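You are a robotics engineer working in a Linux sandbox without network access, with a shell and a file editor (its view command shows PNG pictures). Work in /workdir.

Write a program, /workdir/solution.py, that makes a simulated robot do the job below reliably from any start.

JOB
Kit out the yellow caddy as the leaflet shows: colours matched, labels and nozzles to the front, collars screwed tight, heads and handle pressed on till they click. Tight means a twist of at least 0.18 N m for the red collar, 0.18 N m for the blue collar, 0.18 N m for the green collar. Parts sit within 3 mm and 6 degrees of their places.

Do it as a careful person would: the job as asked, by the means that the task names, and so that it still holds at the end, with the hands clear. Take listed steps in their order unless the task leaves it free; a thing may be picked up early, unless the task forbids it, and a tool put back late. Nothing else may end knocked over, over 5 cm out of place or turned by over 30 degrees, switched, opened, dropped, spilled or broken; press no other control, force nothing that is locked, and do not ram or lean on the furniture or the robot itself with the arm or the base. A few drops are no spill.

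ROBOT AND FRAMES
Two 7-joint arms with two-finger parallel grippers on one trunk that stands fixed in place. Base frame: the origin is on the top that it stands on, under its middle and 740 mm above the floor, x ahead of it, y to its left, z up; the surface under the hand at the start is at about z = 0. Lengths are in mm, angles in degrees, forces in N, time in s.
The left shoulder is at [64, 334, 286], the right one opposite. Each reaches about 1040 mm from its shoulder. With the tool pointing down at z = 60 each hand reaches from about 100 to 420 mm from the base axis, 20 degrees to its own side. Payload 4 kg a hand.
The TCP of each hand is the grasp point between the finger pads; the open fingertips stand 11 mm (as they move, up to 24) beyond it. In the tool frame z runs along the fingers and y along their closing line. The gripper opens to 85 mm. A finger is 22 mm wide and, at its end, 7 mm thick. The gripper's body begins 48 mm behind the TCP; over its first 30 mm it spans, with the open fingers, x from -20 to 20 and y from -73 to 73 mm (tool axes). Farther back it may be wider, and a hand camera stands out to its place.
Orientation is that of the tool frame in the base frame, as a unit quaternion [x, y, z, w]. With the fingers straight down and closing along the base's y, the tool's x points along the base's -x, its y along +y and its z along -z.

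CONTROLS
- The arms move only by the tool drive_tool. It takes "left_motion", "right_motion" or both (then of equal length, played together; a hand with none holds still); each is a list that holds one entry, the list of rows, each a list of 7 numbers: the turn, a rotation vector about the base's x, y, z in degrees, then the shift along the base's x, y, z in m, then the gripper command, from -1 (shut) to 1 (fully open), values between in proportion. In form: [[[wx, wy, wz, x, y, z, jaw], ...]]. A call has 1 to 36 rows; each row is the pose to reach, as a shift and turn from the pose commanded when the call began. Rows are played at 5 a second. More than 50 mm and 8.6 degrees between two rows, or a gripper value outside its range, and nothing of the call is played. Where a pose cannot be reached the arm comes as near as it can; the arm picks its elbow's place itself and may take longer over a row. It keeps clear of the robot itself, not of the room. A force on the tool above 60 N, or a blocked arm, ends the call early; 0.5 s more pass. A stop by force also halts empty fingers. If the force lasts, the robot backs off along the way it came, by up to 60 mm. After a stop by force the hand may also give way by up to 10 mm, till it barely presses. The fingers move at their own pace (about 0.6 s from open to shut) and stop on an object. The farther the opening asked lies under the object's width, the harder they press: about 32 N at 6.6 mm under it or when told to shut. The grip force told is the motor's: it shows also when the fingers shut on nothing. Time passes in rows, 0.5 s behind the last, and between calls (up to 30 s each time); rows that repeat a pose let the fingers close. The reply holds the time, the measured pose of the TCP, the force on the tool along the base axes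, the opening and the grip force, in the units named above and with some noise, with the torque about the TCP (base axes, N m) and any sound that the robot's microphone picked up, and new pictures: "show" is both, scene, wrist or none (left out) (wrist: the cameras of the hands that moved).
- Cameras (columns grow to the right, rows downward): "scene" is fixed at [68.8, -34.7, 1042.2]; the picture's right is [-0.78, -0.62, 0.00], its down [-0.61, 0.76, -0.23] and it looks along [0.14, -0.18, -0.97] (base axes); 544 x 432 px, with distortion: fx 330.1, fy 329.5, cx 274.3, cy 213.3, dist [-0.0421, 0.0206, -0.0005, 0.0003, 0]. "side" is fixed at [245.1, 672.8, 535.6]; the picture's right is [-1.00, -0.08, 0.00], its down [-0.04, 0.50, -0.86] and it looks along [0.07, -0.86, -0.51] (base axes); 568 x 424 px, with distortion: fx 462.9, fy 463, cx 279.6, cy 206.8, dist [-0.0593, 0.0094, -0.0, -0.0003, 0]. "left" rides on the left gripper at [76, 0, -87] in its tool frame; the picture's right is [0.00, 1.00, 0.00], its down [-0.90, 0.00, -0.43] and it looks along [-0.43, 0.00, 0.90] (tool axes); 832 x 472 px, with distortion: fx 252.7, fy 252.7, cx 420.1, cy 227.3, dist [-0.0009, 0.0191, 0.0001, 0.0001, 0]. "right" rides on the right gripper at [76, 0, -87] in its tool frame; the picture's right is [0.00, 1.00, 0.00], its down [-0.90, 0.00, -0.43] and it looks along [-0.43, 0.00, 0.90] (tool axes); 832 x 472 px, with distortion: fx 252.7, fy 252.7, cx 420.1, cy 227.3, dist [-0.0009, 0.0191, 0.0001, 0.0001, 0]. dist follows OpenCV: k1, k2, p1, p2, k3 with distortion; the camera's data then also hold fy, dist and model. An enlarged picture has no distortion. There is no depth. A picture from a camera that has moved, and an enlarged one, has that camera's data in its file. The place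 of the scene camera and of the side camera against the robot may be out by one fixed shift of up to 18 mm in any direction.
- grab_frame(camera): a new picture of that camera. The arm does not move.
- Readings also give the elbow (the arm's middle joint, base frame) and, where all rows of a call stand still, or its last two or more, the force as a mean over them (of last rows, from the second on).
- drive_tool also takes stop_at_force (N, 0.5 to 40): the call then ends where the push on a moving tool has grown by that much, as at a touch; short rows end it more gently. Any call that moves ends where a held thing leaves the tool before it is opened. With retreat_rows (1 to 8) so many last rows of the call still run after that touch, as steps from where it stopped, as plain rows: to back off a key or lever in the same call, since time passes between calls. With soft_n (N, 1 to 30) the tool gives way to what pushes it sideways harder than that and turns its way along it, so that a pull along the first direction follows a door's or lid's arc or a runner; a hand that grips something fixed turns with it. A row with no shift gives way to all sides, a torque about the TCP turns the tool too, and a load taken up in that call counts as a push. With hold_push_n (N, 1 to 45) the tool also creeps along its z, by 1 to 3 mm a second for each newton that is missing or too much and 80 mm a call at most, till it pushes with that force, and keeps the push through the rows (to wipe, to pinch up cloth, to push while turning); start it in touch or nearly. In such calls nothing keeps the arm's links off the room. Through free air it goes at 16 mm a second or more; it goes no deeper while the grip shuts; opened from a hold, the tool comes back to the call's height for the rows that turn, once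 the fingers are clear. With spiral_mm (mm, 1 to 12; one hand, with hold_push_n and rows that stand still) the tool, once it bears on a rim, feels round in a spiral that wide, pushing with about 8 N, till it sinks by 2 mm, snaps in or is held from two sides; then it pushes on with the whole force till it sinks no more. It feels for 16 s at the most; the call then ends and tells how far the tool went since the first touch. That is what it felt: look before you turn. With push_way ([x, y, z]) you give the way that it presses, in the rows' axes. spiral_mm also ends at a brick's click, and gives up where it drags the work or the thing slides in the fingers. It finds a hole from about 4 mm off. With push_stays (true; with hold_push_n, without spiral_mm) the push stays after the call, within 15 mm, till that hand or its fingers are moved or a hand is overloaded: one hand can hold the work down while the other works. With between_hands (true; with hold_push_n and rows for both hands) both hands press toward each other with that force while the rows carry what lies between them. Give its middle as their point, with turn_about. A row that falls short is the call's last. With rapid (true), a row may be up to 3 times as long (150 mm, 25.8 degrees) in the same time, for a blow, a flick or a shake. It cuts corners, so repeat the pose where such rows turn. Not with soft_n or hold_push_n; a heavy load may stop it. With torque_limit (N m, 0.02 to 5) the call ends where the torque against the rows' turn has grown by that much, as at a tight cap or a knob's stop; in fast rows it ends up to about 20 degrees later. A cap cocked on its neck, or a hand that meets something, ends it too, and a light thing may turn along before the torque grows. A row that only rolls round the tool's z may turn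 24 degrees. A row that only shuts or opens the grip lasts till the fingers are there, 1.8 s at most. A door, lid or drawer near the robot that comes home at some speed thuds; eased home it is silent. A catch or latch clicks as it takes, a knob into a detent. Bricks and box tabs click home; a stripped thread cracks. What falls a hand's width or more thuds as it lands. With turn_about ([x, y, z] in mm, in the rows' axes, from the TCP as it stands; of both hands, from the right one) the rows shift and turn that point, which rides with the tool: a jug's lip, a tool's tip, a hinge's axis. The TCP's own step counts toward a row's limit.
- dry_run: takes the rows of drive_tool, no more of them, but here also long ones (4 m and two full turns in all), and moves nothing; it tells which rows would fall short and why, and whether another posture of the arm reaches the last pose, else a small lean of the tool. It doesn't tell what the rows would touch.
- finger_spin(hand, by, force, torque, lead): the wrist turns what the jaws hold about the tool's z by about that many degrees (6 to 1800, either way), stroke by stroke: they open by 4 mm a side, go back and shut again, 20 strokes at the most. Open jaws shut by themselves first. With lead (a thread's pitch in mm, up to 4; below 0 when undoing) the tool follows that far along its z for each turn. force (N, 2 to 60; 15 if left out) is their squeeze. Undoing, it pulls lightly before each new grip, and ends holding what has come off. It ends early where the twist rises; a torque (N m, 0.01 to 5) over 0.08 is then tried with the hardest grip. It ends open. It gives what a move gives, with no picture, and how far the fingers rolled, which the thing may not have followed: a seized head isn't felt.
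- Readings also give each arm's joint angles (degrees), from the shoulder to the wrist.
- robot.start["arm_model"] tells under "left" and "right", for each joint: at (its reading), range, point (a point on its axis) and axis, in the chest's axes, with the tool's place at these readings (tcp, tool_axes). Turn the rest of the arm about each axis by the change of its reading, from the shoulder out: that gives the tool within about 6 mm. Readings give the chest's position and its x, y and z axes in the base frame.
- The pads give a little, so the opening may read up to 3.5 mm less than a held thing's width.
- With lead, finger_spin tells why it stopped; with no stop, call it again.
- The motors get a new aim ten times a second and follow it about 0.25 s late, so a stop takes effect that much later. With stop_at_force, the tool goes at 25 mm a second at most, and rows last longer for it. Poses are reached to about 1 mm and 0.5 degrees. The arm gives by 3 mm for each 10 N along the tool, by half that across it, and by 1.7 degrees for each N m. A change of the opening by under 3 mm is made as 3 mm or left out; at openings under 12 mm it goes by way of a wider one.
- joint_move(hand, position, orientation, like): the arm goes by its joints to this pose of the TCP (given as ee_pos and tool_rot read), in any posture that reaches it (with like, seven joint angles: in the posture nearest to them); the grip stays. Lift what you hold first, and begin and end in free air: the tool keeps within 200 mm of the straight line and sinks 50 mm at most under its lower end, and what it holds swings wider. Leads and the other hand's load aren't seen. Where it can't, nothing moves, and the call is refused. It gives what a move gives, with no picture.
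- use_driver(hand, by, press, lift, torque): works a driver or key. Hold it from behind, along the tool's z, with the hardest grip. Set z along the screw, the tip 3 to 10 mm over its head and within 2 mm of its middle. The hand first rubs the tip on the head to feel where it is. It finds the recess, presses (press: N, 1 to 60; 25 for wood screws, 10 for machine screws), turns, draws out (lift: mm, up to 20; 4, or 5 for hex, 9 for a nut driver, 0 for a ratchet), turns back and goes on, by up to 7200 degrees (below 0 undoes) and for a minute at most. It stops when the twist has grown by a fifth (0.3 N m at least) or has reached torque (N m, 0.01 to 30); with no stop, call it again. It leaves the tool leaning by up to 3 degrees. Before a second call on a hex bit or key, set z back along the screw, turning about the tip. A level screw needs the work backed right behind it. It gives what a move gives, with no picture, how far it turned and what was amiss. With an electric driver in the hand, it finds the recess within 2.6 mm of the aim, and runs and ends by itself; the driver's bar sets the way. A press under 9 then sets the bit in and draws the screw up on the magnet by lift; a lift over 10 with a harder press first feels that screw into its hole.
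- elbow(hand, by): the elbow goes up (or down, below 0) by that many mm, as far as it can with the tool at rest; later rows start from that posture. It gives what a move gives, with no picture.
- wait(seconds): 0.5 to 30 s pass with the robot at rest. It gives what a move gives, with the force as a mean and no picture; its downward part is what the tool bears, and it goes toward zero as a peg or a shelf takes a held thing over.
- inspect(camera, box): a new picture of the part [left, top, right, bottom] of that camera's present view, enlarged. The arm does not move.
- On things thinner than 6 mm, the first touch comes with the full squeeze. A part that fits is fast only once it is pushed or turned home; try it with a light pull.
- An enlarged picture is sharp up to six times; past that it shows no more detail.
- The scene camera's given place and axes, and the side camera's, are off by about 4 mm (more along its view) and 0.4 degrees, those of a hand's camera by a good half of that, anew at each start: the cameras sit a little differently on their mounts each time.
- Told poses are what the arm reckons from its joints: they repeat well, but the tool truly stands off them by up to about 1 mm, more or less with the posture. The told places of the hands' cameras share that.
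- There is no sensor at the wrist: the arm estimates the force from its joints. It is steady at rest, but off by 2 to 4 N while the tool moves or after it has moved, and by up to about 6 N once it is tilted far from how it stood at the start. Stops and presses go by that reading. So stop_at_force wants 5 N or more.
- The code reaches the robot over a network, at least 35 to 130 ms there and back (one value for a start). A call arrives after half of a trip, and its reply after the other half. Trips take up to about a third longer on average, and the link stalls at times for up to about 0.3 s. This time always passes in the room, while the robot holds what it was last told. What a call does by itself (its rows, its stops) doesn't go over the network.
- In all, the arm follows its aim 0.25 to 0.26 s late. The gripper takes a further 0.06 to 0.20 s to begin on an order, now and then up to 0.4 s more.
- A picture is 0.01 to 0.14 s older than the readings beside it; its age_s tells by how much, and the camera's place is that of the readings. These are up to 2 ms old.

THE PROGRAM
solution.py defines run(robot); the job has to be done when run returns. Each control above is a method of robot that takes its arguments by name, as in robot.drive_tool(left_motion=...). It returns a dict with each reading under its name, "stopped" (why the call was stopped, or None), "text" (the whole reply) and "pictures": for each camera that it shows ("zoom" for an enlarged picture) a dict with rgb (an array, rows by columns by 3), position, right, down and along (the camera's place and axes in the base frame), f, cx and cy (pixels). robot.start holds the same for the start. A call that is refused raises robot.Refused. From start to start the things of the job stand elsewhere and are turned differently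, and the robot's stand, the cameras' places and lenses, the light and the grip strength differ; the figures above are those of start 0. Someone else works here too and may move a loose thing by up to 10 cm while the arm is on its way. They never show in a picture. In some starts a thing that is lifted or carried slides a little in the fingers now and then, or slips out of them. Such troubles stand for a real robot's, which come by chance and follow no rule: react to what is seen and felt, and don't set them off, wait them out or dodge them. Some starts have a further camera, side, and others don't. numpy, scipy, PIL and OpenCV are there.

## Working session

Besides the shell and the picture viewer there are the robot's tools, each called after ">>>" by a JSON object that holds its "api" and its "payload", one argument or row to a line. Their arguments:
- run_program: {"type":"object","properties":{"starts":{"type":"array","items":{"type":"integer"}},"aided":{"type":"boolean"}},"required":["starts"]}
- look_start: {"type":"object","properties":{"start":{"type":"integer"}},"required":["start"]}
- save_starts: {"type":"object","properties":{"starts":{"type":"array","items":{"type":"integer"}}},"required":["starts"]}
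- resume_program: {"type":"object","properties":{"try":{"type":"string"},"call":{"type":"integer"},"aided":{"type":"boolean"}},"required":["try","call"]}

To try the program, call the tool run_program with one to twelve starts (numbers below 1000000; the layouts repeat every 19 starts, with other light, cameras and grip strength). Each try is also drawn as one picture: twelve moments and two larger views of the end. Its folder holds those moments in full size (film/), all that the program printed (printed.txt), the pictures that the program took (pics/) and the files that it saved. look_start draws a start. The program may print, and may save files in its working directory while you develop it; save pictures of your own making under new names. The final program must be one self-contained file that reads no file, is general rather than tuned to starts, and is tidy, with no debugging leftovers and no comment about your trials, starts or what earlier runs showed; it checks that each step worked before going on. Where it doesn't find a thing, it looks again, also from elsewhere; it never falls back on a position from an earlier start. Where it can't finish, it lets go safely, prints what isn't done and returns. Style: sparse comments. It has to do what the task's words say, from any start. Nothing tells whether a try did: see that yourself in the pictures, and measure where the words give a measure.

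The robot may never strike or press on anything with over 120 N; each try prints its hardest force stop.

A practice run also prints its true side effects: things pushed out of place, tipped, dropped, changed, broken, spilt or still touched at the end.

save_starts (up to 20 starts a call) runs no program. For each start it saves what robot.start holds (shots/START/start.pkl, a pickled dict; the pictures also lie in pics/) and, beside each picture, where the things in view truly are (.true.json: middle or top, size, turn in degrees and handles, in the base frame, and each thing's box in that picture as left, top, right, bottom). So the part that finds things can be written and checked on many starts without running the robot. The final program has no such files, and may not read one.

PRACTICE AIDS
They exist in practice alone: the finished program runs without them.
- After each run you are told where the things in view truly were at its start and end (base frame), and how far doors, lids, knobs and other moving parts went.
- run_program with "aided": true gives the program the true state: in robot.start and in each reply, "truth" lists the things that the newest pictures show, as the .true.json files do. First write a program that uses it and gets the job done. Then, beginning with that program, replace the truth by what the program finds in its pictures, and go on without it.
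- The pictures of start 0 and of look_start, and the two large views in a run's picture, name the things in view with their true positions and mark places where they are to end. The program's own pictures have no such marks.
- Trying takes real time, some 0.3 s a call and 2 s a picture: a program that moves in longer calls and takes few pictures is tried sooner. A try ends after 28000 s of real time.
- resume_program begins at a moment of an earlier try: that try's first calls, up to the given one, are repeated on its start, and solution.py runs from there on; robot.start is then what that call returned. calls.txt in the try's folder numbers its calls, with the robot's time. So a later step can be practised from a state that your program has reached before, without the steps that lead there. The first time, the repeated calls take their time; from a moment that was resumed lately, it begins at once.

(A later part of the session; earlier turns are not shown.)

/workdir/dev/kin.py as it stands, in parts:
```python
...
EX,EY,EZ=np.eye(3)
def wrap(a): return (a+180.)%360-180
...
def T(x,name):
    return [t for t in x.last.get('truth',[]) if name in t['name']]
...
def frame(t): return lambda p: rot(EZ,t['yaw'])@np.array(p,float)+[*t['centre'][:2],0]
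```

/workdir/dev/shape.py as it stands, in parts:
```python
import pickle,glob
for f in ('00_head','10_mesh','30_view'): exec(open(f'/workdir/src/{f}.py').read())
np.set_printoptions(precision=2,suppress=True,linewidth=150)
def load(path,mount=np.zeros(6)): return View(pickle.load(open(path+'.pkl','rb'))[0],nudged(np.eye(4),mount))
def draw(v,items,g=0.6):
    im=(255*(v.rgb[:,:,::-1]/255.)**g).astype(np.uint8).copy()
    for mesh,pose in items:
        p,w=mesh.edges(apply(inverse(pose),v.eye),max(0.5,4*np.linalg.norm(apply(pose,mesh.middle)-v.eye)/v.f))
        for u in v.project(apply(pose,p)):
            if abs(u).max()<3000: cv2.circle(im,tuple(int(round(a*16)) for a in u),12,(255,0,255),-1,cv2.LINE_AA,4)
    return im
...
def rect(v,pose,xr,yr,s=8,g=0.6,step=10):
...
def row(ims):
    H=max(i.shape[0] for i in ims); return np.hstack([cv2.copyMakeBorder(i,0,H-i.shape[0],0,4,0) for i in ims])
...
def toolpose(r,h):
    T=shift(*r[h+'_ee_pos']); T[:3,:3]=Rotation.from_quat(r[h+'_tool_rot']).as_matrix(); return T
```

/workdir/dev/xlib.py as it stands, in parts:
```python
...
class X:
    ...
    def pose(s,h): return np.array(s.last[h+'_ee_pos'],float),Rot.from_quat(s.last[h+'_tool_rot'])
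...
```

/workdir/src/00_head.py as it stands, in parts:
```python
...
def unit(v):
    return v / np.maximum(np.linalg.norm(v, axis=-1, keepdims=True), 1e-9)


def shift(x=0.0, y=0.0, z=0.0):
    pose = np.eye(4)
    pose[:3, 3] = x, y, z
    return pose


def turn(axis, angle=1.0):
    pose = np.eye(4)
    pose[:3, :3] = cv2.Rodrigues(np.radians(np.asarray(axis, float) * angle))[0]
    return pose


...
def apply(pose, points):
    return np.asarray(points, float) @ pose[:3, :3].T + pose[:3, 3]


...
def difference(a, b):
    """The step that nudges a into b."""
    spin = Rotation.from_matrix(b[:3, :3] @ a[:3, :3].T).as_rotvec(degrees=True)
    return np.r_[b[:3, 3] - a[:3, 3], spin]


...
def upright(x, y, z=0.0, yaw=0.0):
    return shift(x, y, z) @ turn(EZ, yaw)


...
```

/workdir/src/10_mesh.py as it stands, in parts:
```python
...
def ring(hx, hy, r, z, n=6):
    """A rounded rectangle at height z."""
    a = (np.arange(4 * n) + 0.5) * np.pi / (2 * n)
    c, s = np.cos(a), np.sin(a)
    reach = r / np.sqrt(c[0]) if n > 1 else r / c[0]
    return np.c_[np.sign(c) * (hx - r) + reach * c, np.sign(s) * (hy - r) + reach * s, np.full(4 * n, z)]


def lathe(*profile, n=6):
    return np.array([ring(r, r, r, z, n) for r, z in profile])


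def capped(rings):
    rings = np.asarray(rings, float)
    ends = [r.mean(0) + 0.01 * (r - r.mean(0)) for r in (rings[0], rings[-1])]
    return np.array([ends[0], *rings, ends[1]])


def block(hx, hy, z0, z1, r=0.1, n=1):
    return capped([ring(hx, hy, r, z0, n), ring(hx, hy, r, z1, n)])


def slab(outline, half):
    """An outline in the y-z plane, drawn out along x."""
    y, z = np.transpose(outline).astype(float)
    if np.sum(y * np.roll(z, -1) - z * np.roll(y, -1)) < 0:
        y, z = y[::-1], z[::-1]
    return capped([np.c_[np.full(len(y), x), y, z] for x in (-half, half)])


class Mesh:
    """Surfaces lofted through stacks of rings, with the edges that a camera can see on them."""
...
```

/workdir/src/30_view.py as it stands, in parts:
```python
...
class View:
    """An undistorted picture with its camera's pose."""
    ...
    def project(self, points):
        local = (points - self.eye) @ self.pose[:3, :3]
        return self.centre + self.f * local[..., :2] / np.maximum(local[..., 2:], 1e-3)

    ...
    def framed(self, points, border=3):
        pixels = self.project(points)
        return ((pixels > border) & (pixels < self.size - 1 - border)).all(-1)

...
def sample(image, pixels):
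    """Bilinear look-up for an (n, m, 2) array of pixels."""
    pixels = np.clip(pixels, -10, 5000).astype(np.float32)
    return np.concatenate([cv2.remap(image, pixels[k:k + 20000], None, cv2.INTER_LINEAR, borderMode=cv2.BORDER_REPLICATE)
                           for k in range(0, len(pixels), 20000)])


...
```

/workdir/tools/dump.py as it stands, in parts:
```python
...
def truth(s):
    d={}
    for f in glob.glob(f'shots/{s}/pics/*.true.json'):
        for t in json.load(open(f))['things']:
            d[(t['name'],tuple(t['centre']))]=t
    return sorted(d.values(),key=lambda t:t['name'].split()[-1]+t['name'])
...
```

View /tmp/a.png

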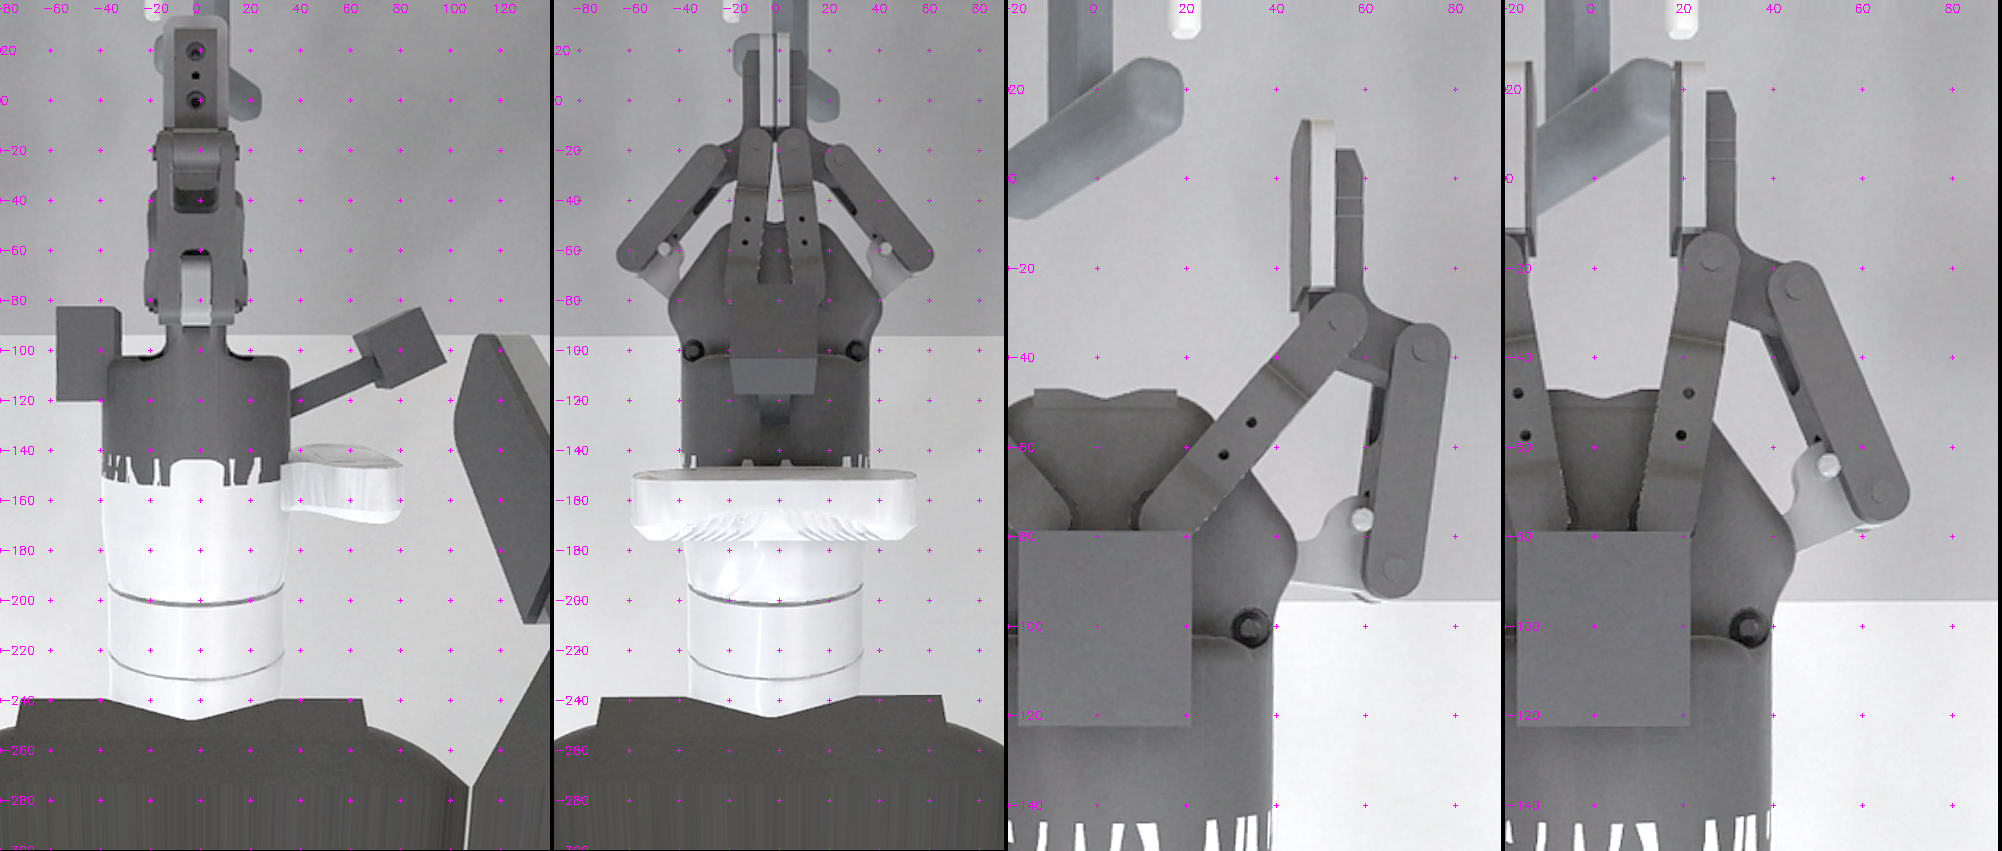

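```bash
cd /workdir; cat > src/15_parts.py <<'E'


# ---------------------------------------------------------------- the parts

PITCH, FRONT_ROW, BACK_ROW, FLOOR = 92.0, -37.0, 41.0, 12.0
RACK_PITCH, RACK_TOP = 64.0, 8.0


def pocket(x, y, hx, hy, r, top, rim, n=3):
    rings = [ring(hx - inset, hy - inset, max(r - inset, 0.5), z, n)
             for inset, z in ((0, 8), (0, top), (rim, top), (4.1, top - 5), (4.1, FLOOR))]
    return capped(rings)[1:] + [x, y, 0]


class Kind:
    """What is known of a sort of part.

    solids: rounded boxes (x, y, z0, z1, half x, half y, corner radius) that stand for it in clearance checks.
    tinted: tells the points of its surface that bear its colour.
    grips: (point, closing axis, width, depths of the fingertips past the point, cost).
    rests: the ways in which it can stand or lie, as turns of its frame.
    turns: the number of turns about its z that leave it looking the same.
    """

    def __init__(self, mesh, solids, tinted=None, grips=(), rests=(), turns=1):
        self.mesh, self.solids, self.grips, self.turns = mesh, np.array(solids, float), grips, turns
        self.round = turns > 4
        self.rests = [shift(z=-apply(r, mesh.corners)[:, 2].min()) @ r for r in (np.eye(4), *rests)]
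        count = 4000
        face = np.searchsorted(np.cumsum(mesh.areas), (np.arange(count) + 0.5) / count * mesh.areas.sum())
        u, v = (np.arange(count)[:, None] * [0.7548777, 0.5698403] % 1).T[:, :, None]
        a, b, c, d = mesh.quads[face].transpose(1, 0, 2)
        points = (1 - v) * (a + u * (b - a)) + v * (d + u * (c - d))
        chosen = np.nonzero(tinted(points, mesh.normals[face]))[0] if tinted else np.arange(count)
        chosen = chosen[np.linspace(0, len(chosen) - 1, 200).astype(int)]
        self.spots, self.spot_normals = points[chosen], mesh.normals[face[chosen]]
        pool, hull = np.vstack([mesh.corners, points]), [mesh.middle]
        far = np.full(len(pool), np.inf)
        for _ in range(50):
            far = np.minimum(far, np.linalg.norm(pool - hull[-1], axis=1))
            hull.append(pool[far.argmax()])
        self.hull = np.array(hull)


CADDY = Kind(
    Mesh(block(135, 75, 0, 7.7, 2, 2),
         *[pocket(k * PITCH, FRONT_ROW, 31.8, 31.8, 7.5, 44, 1.3) for k in (-1, 0, 1)],
         pocket(-PITCH, BACK_ROW, 24.5, 24.5, 24.5, 46, 1.5, 6),
         pocket(0, BACK_ROW, 15.2, 11.2, 4.5, 57, 1.7),
         pocket(PITCH, BACK_ROW, 32.5, 18.2, 6, 46, 1.3)),
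    [(0, 0, 0, 8, 135, 75, 0), (0, FRONT_ROW, 0, 44, 124, 32, 7), (-PITCH, BACK_ROW, 0, 46, 25, 25, 25),
     (0, BACK_ROW, 0, 57, 15, 11, 4), (PITCH, BACK_ROW, 0, 46, 33, 18, 5)],
    lambda p, n: n[:, 2] > -0.5)

RACK = Kind(
    Mesh(block(94.8, 129.8, 0, RACK_TOP, 1.5, 2),
         *[lathe((13.3, RACK_TOP), (13.3, 137.5), (10.5, 137.5)) + [k * RACK_PITCH, 45, 0] for k in (-1, 0, 1)]),
    [(0, 0, -8, RACK_TOP, 95, 130, 0), (30, 108, 0, 45, 15, 11, 2),
     *[(k * RACK_PITCH, 45, 0, 137.5, 13.4, 13.4, 13.4) for k in (-1, 0, 1)],
     *[(k * RACK_PITCH, -20, 0, top, r, r, r) for k in (-1, 0, 1) for top, r in ((35, 10), (55, 6))]],
    lambda p, n: n[:, 2] > 0.5)

BOTTLE = Kind(
    Mesh(capped([*[ring(26.9, 26.9, 8.6, z) for z in (1.5, 88.3, 96.5, 101.5)],
                 *lathe((13.3, 122), (13, 140), (11, 140), (11, 90))]), lines=(88.3, 96.5)),
    [(0, 0, 0, 103, 27, 27, 8), (0, 0, 0, 113, 20, 20, 12), (0, 0, 0, 140, 14, 14, 14)],
    lambda p, n: (np.abs(p[:, 2] - 92.4) < 4) & (np.abs(p[:, :2]).max(1) > 20),
    [((0, 0, 100), EX, 54, (24, 17), 0), ((0, 0, 100), EY, 54, (24, 17), 0),
     *[((0, 0, 133), turn(EZ, a)[:3, 0], 27.5, (10, 6), 60) for a in range(0, 180, 30)]],
    [turn(EZ, -a) @ turn(EX, 90) @ turn(EZ, a) for a in (0, 90, 180, 270)])
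BOTTLE.rests[0] = np.eye(4)

TUBE = Kind(
    Mesh(capped(lathe((2.8, -128), (2.8, -32), (9.5, -22), (9.5, 0), (13, 0), (13, 3), (6, 3), (6, 28.5), (4.7, 30), n=4))),
    [(0, 0, -128, 0, 3, 3, 3), (0, 0, -26, 0, 10, 10, 10), (0, 0, 0, 3, 13, 13, 13), (0, 0, 0, 30, 6, 6, 6)],
    None, [((0, 0, 18), EX, 12, (13, 9, 5), 0)], [turn(EX, 85.5)], 24)

COLLAR = Kind(
    Mesh(lathe((7, 21.3), (7, 18.5), (14.5, 18.5), (14.5, 0), (17.8, 0), (17.8, 21.3), (7, 21.3))),
    [(0, 0, 0, 21, 18, 18, 18)],
    lambda p, n: (np.hypot(p[:, 0], p[:, 1]) > 15) | (np.abs(n[:, 2]) > 0.5),
    [((0, 0, 11), EX, 36, (9, 6.5, 4), 0)], [turn(EX, 180), turn(EX, 90)], 24)

HEAD = Kind(
    Mesh(slab([(19.6, 14), (26.3, 22.2), (18, 37.4), (0.2, 42.5), (-34.7, 39), (-34.7, 22.2), (-11.3, 14)], 11.5),
         lathe((7, 8), (7, 0), (10.4, 0), (10.4, 14), n=4),
         slab([(-46.1, 23.9), (-46.1, 37.4), (-34.8, 37.4), (-34.8, 23.9)], 7.6),
         slab([(-23.3, 18), (-26.2, -0.4), (-33, 1.8), (-33.3, 21.7)], 5.5),
         slab([(-26.2, -0.4), (-41.7, -18.6), (-44.1, -15.9), (-33, 1.8)], 5.5)),
    [(0, -4, 14, 42, 12, 31, 1), (0, 0, 0, 14, 10.4, 10.4, 10.4), (0, -40, 23, 38, 8, 6.5, 1),
     (0, -29, 0, 20, 5.5, 5, 1), (0, -37, -19, 0, 5.5, 7, 1)],
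    lambda p, n: (p[:, 1] > -34.75) & ((p[:, 1] > -20) | (p[:, 2] > 22)),
    [((0, -1, 28), EX, 24, (15, 10), 0), ((0, -10, 26), EY, 73, (9, 5, 1), 0), ((0, 0, 21), EZ, 42.5, (9, 5), 40)],
    [turn(EY, 90), turn(EY, -90), turn(EX, 174.3)])

BRUSH = Kind(
    Mesh(capped(lathe((18.4, 0), (18.4, 22.5), (18.8, 22.6), (18.8, 30.8), (7.4, 38.4), (9.8, 110.4), (6, 117.8), n=5))),
    [(0, 0, 0, 34, 19, 19, 19), (0, 0, 0, 118, 9.3, 9.3, 9.3)],
    lambda p, n: p[:, 2] > 23, [((0, 0, 100), EX, 18.3, (18, 7), 0)], [turn(EX, 90), turn(EX, 96.4)], 24)

PUMICE = Kind(
    Mesh(capped([ring(27.4 - e, 12.8 - e, 4 - e, z, 2) for e, z in ((2, 0), (0, 2.5), (0, 72.3), (2, 75))])),
    [(0, 0, 0, 75, 27.5, 13, 3)],
    None, [((0, 0, 60), EX, 55, (18, 8, 4), 0), ((0, 0, 60), EY, 26, (18,), 0)],
    [turn(EX, 90), turn(EY, 90)], 2)

HANDLE = Kind(
    Mesh(block(10.6, 6, 0, 212.8, 1, 1),
         capped([ring(9.7 - e, 10.6 - e, 7 - e, x, 3) for x, e in ((-49.5, 3), (-46, 0), (46, 0), (49.5, 3))]
                )[..., [2, 0, 1]] + [0, 0, 223.4]),
    [(0, 0, 0, 215, 11, 7, 1), (0, 0, 212, 234, 50, 10, 3)],
    None, [((0, 0, 223), EY, 20, (17,), 0), ((0, 0, 170), EX, 22, (5,), 40)], [turn(EX, 89)], 2)


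class Thing:
    def __init__(self, name, kind, colour):
        self.name, self.kind, self.colour = name, kind, colour
        self.pose = None

    @property
    def middle(self):
        return apply(self.pose, self.kind.mesh.middle)


# ---------------------------------------------------------------- the gripper

LENS = shift(76, 0, -87) @ turn(EY, -25.5) @ turn(EZ, 90)
WIDEST = 85.0


def fingertip(width):
    """How far the fingertips stand beyond the TCP."""
    return np.sqrt(57.15 ** 2 - (width / 2 - 5) ** 2) - 32.2


def knuckles(width):
    """The (y, z) ends of a finger's inner and outer link."""
    half, tip = width / 2, fingertip(width)
    return np.array([[(12.7, -76), (half + 7.8, tip - 44)], [(55 + width / 11, -63 - width / 3.5), (half + 25, tip - 50)]])


def finger_pads(width):
    tip = fingertip(width)
    outline = [(-11, tip - 37.5), (11, tip - 37.5), (11, tip - 3), (8, tip), (-8, tip), (-11, tip - 3)]
    return [apply(turn(EZ, 90), slab(outline, 3.75)) + [0, side * (width / 2 + 3.75), 0] for side in (-1, 1)]


def gripper_outline(width):
    """Corner points of convex pieces that cover the gripper as its own camera sees it."""
    half, tip = width / 2, fingertip(width)
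    square = np.array([(-1, -1), (-1, 1), (1, 1), (1, -1)])
    sections = [(9, [(half + 7, tip - 5), (half + 14.5, tip - 5), (half + 14.5, tip - 44), (half + 7, tip - 44)]),
                (14, [(half + 5, tip - 36), (half + 16, tip - 36), (half + 30, tip - 46), (half + 5, tip - 60)]),
                (15, [(0, -47), (24, -47), (44, -80), (0, -110)])]
    sections += [(x, (link[:, None] + 6 * square).reshape(-1, 2)) for x, link in zip((20, 16), knuckles(width))]
    return [np.array([(x, side * y, z) for y, z in outline for x in (-hx, hx)])
            for hx, outline in sections for side in (-1, 1)] + [p.reshape(-1, 3) for p in finger_pads(width)]


def gripper_balls(width):
    """Balls (x, y, z, radius) that fill the gripper and the wrist; the first 24 are the pads."""
    half, tip = width / 2, fingertip(width)
    finger = [(x, half + 3.8, tip - z, 3.8) for x in (-7.2, 0, 7.2) for z in (3.8, 13, 23, 33)]
    finger += [(x, half + 9, tip - z, 5) for x in (-3.5, 3.5) for z in (11, 22, 33)]
    inner, outer = knuckles(width)
    finger += [(x, *(inner[0] + t * (inner[1] - inner[0])), 7) for x in (-12, 0, 12) for t in (0.5, 0.75, 1)]
    finger += [(x, *(outer[0] + t * (outer[1] - outer[0])), 8) for x in (-7, 7) for t in (0, 0.33, 0.67, 1)]
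    finger += [(0, 9, -61, 14), (0, 24, -80, 20), (56, 30, -153, 22), (-45, 7, -93, 16), (-45, 7, -109, 16)]
    balls = [(x, side * y, z, r) for x, y, z, r in finger for side in (-1, 1)]
    balls += [(82, 0, -99, 22), (54, 0, -114, 10), (56, 0, -153, 22)]
    return np.array(balls + [(0, 0, -z, 41) for z in (128, 165, 200, 235, 270)] + [(0, 0, -310, 55)])
E
cat > dev/tru.py <<'E'
def truepose(t):
    n=t['name']; c=np.array(t['centre']); z0=t['foot_top_z'][0]
    K={'caddy':CADDY,'bottle':BOTTLE,'tube':TUBE,'collar':COLLAR,'head':HEAD,'brush':BRUSH,'block':PUMICE,'handle':HANDLE}.get(n.split()[-1])
    if K is None or not any(w in n for w in('cleaning','sprayer','dip','collar','trigger','scrub','pumice','caddy handle')): return None
    R=turn(EZ,t['yaw'])
    if K is HEAD and t['tilt']<10: R=R@turn(EX,3.7 if t['tilt']==3 else 0)
    colour={CADDY:'yellow',BRUSH:'orange',PUMICE:'speckled',TUBE:'white',HANDLE:'dark'}.get(K) or n.replace('-',' ').split()[0]
    P=shift(*c)@R@shift(*-K.mesh.middle)
    if t['tilt']==0: P[2,3]=z0-(K.mesh.low[2] if K is not BOTTLE else 0)
    th=Thing(n,K,colour); th.pose=P; th.tilt=t['tilt']; return th
def truethings(s):
    import sys; sys.path.insert(0,'/workdir/tools'); import dump,os; os.chdir('/workdir')
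    return [x for x in map(truepose,dump.truth(s%19)) if x]
E
sed -i "s/^for f in ('00_head','10_mesh','30_view'): exec(open(f'\/workdir\/src\/{f}.py').read())/for f in sorted(glob.glob('\/workdir\/src\/*.py'))+['\/workdir\/dev\/tru.py']: exec(compile(open(f).read(),f,'exec'))/" dev/shape.py
cat > /tmp/r.py <<'E'
exec(open('/workdir/dev/shape.py').read())
import collections
S=collections.defaultdict(list)
for s in range(20):
    st=pickle.load(open(f'/workdir/shots/{s}/start.pkl','rb'))
    V=[View(st['pictures'][h]) for h in('left','right')]+[load(f[:-4]) for f in glob.glob(f'/workdir/runs/009_start{s}/*_[01].pkl')]
    for i,v in enumerate(V):
        px=v.rgb[:250].reshape(-1,3).astype(float); g=px.sum(1); w=np.median(px[g>np.median(g)],0)
        if i<2: S['white'].append([*w/w.mean(),w.mean()])
        im=cv2.GaussianBlur(v.rgb.astype(np.float32),(0,0),.8)*(w.mean()/w).astype(np.float32)
        for t in truethings(s):
            if t.tilt>10: continue
            P=apply(t.pose,t.kind.spots); N=t.kind.spot_normals@t.pose[:3,:3].T
            ok=v.framed(P)&((unit(v.eye-P)*N).sum(1)>.35)&(v.project(P)[:,1]<(260 if i<2 else 470))
            if ok.sum()<30: continue
            c=sample(im,v.project(P[ok])[None])[0]; sat=np.ptp(c,axis=1)/(c.max(1)+12); k=sat>=np.median(sat)
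            h=cv2.cvtColor(c[k].mean(0)[None,None],cv2.COLOR_RGB2HSV)[0,0,0]
            S[t.name+(' w' if i<2 and 'bottle' in t.name else '')].append([wrap(h-100)+100,sat[k].mean(),np.median(c.max(1))/w.mean()])
for k,v in sorted(S.items()): print(k,len(v),*[np.percentile(a,[3,20,50,80,97]) for a in np.array(v).T])
v=load('/workdir/runs/005_start0/G1'); a=rect(v,upright(128,49.2,0,128)@shift(0,-27,0)@turn(EX,90),(-30,30),(20,100),5)
ims=[a]
for w in(12,55):
    f=f'/workdir/runs/010_start0/own{w}'; v=load(f); r=pickle.load(open(f+'.pkl','rb'))[2]; T=toolpose(r,'right'); im=draw(v,[],0.5)
    for p in gripper_outline(r['right_width']): cv2.polylines(im,[cv2.convexHull(v.project(apply(T,p)).astype(np.int32))],True,(255,0,255))
    ims.append(im[150:]); print(difference(T@LENS,v.told))
cv2.imwrite('/tmp/a.png',row(ims))
E
python3 /tmp/r.py
```

```text
blue collar 46 [218.31 218.83 219.4  220.49 221.09] [0.52 0.56 0.6  0.65 0.67] [0.4  0.54 0.77 0.92 1.17]
blue trigger head 66 [217.62 218.59 219.03 219.73 220.91] [0.53 0.58 0.62 0.64 0.66] [0.49 0.68 0.78 0.95 1.28]
blue-banded sprayer bottle 15 [218.4  219.66 220.5  221.39 223.52] [0.17 0.26 0.32 0.39 0.44] [0.43 0.47 0.55 0.7  0.88]
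blue-banded sprayer bottle w 18 [  0.   219.42 220.42 221.13 221.33] [0.   0.18 0.32 0.4  0.43] [0.   0.47 0.57 0.68 0.88]
caddy handle 41 [204.72 209.72 212.14 215.62 219.29] [0.08 0.11 0.13 0.16 0.27] [0.29 0.38 0.44 0.6  0.65]
cleaning caddy 90 [42.78 43.9  44.85 46.04 49.31] [0.59 0.64 0.68 0.73 0.77] [0.56 0.63 0.72 0.84 0.95]
dip tube 146 [ 11.95 153.64 207.89 215.76 223.81] [0.03 0.04 0.07 0.09 0.21] [0.14 0.35 0.67 0.87 1.19]
green collar 48 [129.01 131.68 133.23 135.9  141.13] [0.32 0.38 0.45 0.47 0.49] [0.34 0.49 0.63 0.78 0.95]
green trigger head 72 [127.6  131.25 133.2  134.98 143.71] [0.39 0.43 0.48 0.51 0.53] [0.26 0.41 0.54 0.69 0.88]
green-banded sprayer bottle 26 [ 81.86 105.9  118.64 125.4  130.87] [0.06 0.21 0.29 0.32 0.4 ] [0.37 0.4  0.55 0.67 0.99]
green-banded sprayer bottle w 15 [ 90.44 101.28 115.03 120.7  125.96] [0.15 0.2  0.24 0.3  0.34] [0.49 0.51 0.56 0.73 0.84]
pumice block 37 [ 26.53  30.75  35.07  44.55 226.55] [0.03 0.06 0.08 0.09 0.13] [0.02 0.37 0.46 0.55 0.7 ]
red collar 45 [-1.98 -0.09  1.05  1.7   2.02] [0.52 0.56 0.62 0.65 0.66] [0.5  0.61 0.77 0.99 1.25]
red trigger head 60 [-0.61  0.98  1.53  2.4   3.21] [0.22 0.59 0.62 0.67 0.7 ] [0.41 0.57 0.74 0.94 1.13]
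red-banded sprayer bottle 21 [ 1.74  2.73  3.75  8.53 15.35] [0.11 0.39 0.46 0.57 0.63] [0.48 0.53 0.7  0.88 1.5 ]
red-banded sprayer bottle w 16 [ 0.    2.32  4.54  9.86 25.78] [0.   0.02 0.34 0.5  0.55] [0.   0.   0.72 0.8  0.89]
scrubbing brush 46 [18.93 21.19 21.67 22.4  23.08] [0.09 0.62 0.65 0.68 0.7 ] [0.   0.64 0.81 0.95 1.11]
white 40 [0.96 0.97 1.   1.01 1.02] [0.98 0.99 1.   1.01 1.02] [0.97 0.98 1.   1.03 1.06] [ 76.06  89.6  114.17 134.2  147.44]
[ 0.21 -0.9   0.6   0.03  0.02 -0.05]
[ 0.21 -0.9   0.6   0.02  0.02 -0.05]
```

View /tmp/a.png

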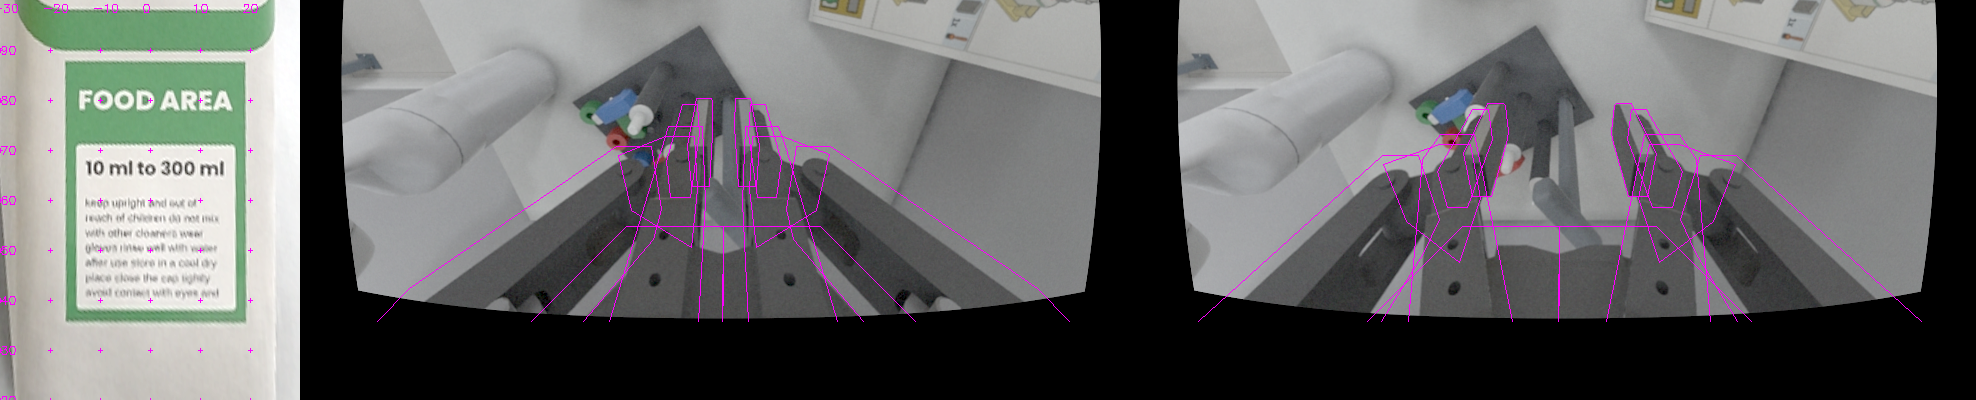

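```bash
cd /workdir && ls -la . src dev tools runs | head -150
```

```text
.:
total 48
drwxr-xr-x  9 agent agent 4096 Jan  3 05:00 .
drwxr-xr-x 22 root  root  4096 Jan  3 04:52 ..
drwxr-xr-x  2 agent agent 4096 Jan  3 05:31 dev
drwxr-xr-x  2 agent agent 4096 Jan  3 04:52 pics
drwxr-xr-x 16 agent agent 4096 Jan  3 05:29 runs
drwxr-xr-x 22 agent agent 4096 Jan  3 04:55 shots
-rw-r--r--  1 agent agent 4990 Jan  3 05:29 solution.py
drwxr-xr-x  2 agent agent 4096 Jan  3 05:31 src
drwxr-xr-x  3 agent agent 4096 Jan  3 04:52 start0
drwxr-xr-x  2 agent agent 4096 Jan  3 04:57 tools

dev:
total 60
drwxr-xr-x 2 agent agent 4096 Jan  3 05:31 .
drwxr-xr-x 9 agent agent 4096 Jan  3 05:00 ..
-rw-r--r-- 1 agent agent 1330 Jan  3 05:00 e1.py
-rw-r--r-- 1 agent agent 1823 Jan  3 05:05 e2.py
-rw-r--r-- 1 agent agent 1129 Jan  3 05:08 e3.py
-rw-r--r-- 1 agent agent 2489 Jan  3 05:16 e4.py
-rw-r--r-- 1 agent agent  532 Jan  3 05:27 e5.py
-rw-r--r-- 1 agent agent  521 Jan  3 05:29 e6.py
-rw-r--r-- 1 agent agent 1181 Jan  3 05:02 f1.py
-rw-r--r-- 1 agent agent 1761 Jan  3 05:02 f2.py
-rw-r--r-- 1 agent agent 3250 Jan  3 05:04 f3.py
-rw-r--r-- 1 agent agent 1880 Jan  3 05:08 kin.py
-rw-r--r-- 1 agent agent 3759 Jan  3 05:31 shape.py
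-rw-r--r-- 1 agent agent  936 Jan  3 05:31 tru.py
-rw-r--r-- 1 agent agent 2611 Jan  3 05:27 xlib.py

runs:
total 64
drwxr-xr-x 16 agent agent 4096 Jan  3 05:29 .
drwxr-xr-x  9 agent agent 4096 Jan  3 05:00 ..
drwxr-xr-x  4 agent agent 4096 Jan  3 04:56 002_start0
drwxr-xr-x  4 agent agent 4096 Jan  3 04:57 003_start0
drwxr-xr-x  3 agent agent 4096 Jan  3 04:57 004_start15
drwxr-xr-x  4 agent agent 4096 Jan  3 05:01 005_start0
drwxr-xr-x  4 agent agent 4096 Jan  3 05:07 006_start10
drwxr-xr-x  4 agent agent 4096 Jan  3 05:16 007_start10
drwxr-xr-x  4 agent agent 4096 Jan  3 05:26 008_start10
drwxr-xr-x  4 agent agent 4096 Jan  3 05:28 009_start12
drwxr-xr-x  4 agent agent 4096 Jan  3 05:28 009_start15
drwxr-xr-x  4 agent agent 4096 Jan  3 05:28 009_start16
drwxr-xr-x  4 agent agent 4096 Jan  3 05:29 009_start2
drwxr-xr-x  4 agent agent 4096 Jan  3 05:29 009_start5
drwxr-xr-x  4 agent agent 4096 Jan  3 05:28 009_start8
drwxr-xr-x  4 agent agent 4096 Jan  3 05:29 010_start0

src:
total 44
drwxr-xr-x 2 agent agent 4096 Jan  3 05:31 .
drwxr-xr-x 9 agent agent 4096 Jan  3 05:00 ..
-rw-r--r-- 1 agent agent 2028 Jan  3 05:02 00_head.py
-rw-r--r-- 1 agent agent 4344 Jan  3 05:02 10_mesh.py
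-rw-r--r-- 1 agent agent 8984 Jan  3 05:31 15_parts.py
-rw-r--r-- 1 agent agent 2023 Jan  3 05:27 20_arm.py
-rw-r--r-- 1 agent agent 4658 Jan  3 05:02 30_view.py

tools:
total 20
drwxr-xr-x 2 agent agent 4096 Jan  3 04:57 .
drwxr-xr-x 9 agent agent 4096 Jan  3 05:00 ..
-rw-r--r-- 1 agent agent  790 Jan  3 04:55 dump.py
-rw-r--r-- 1 agent agent  842 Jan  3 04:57 mont.py
-rw-r--r-- 1 agent agent  849 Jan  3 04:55 tab.py
```

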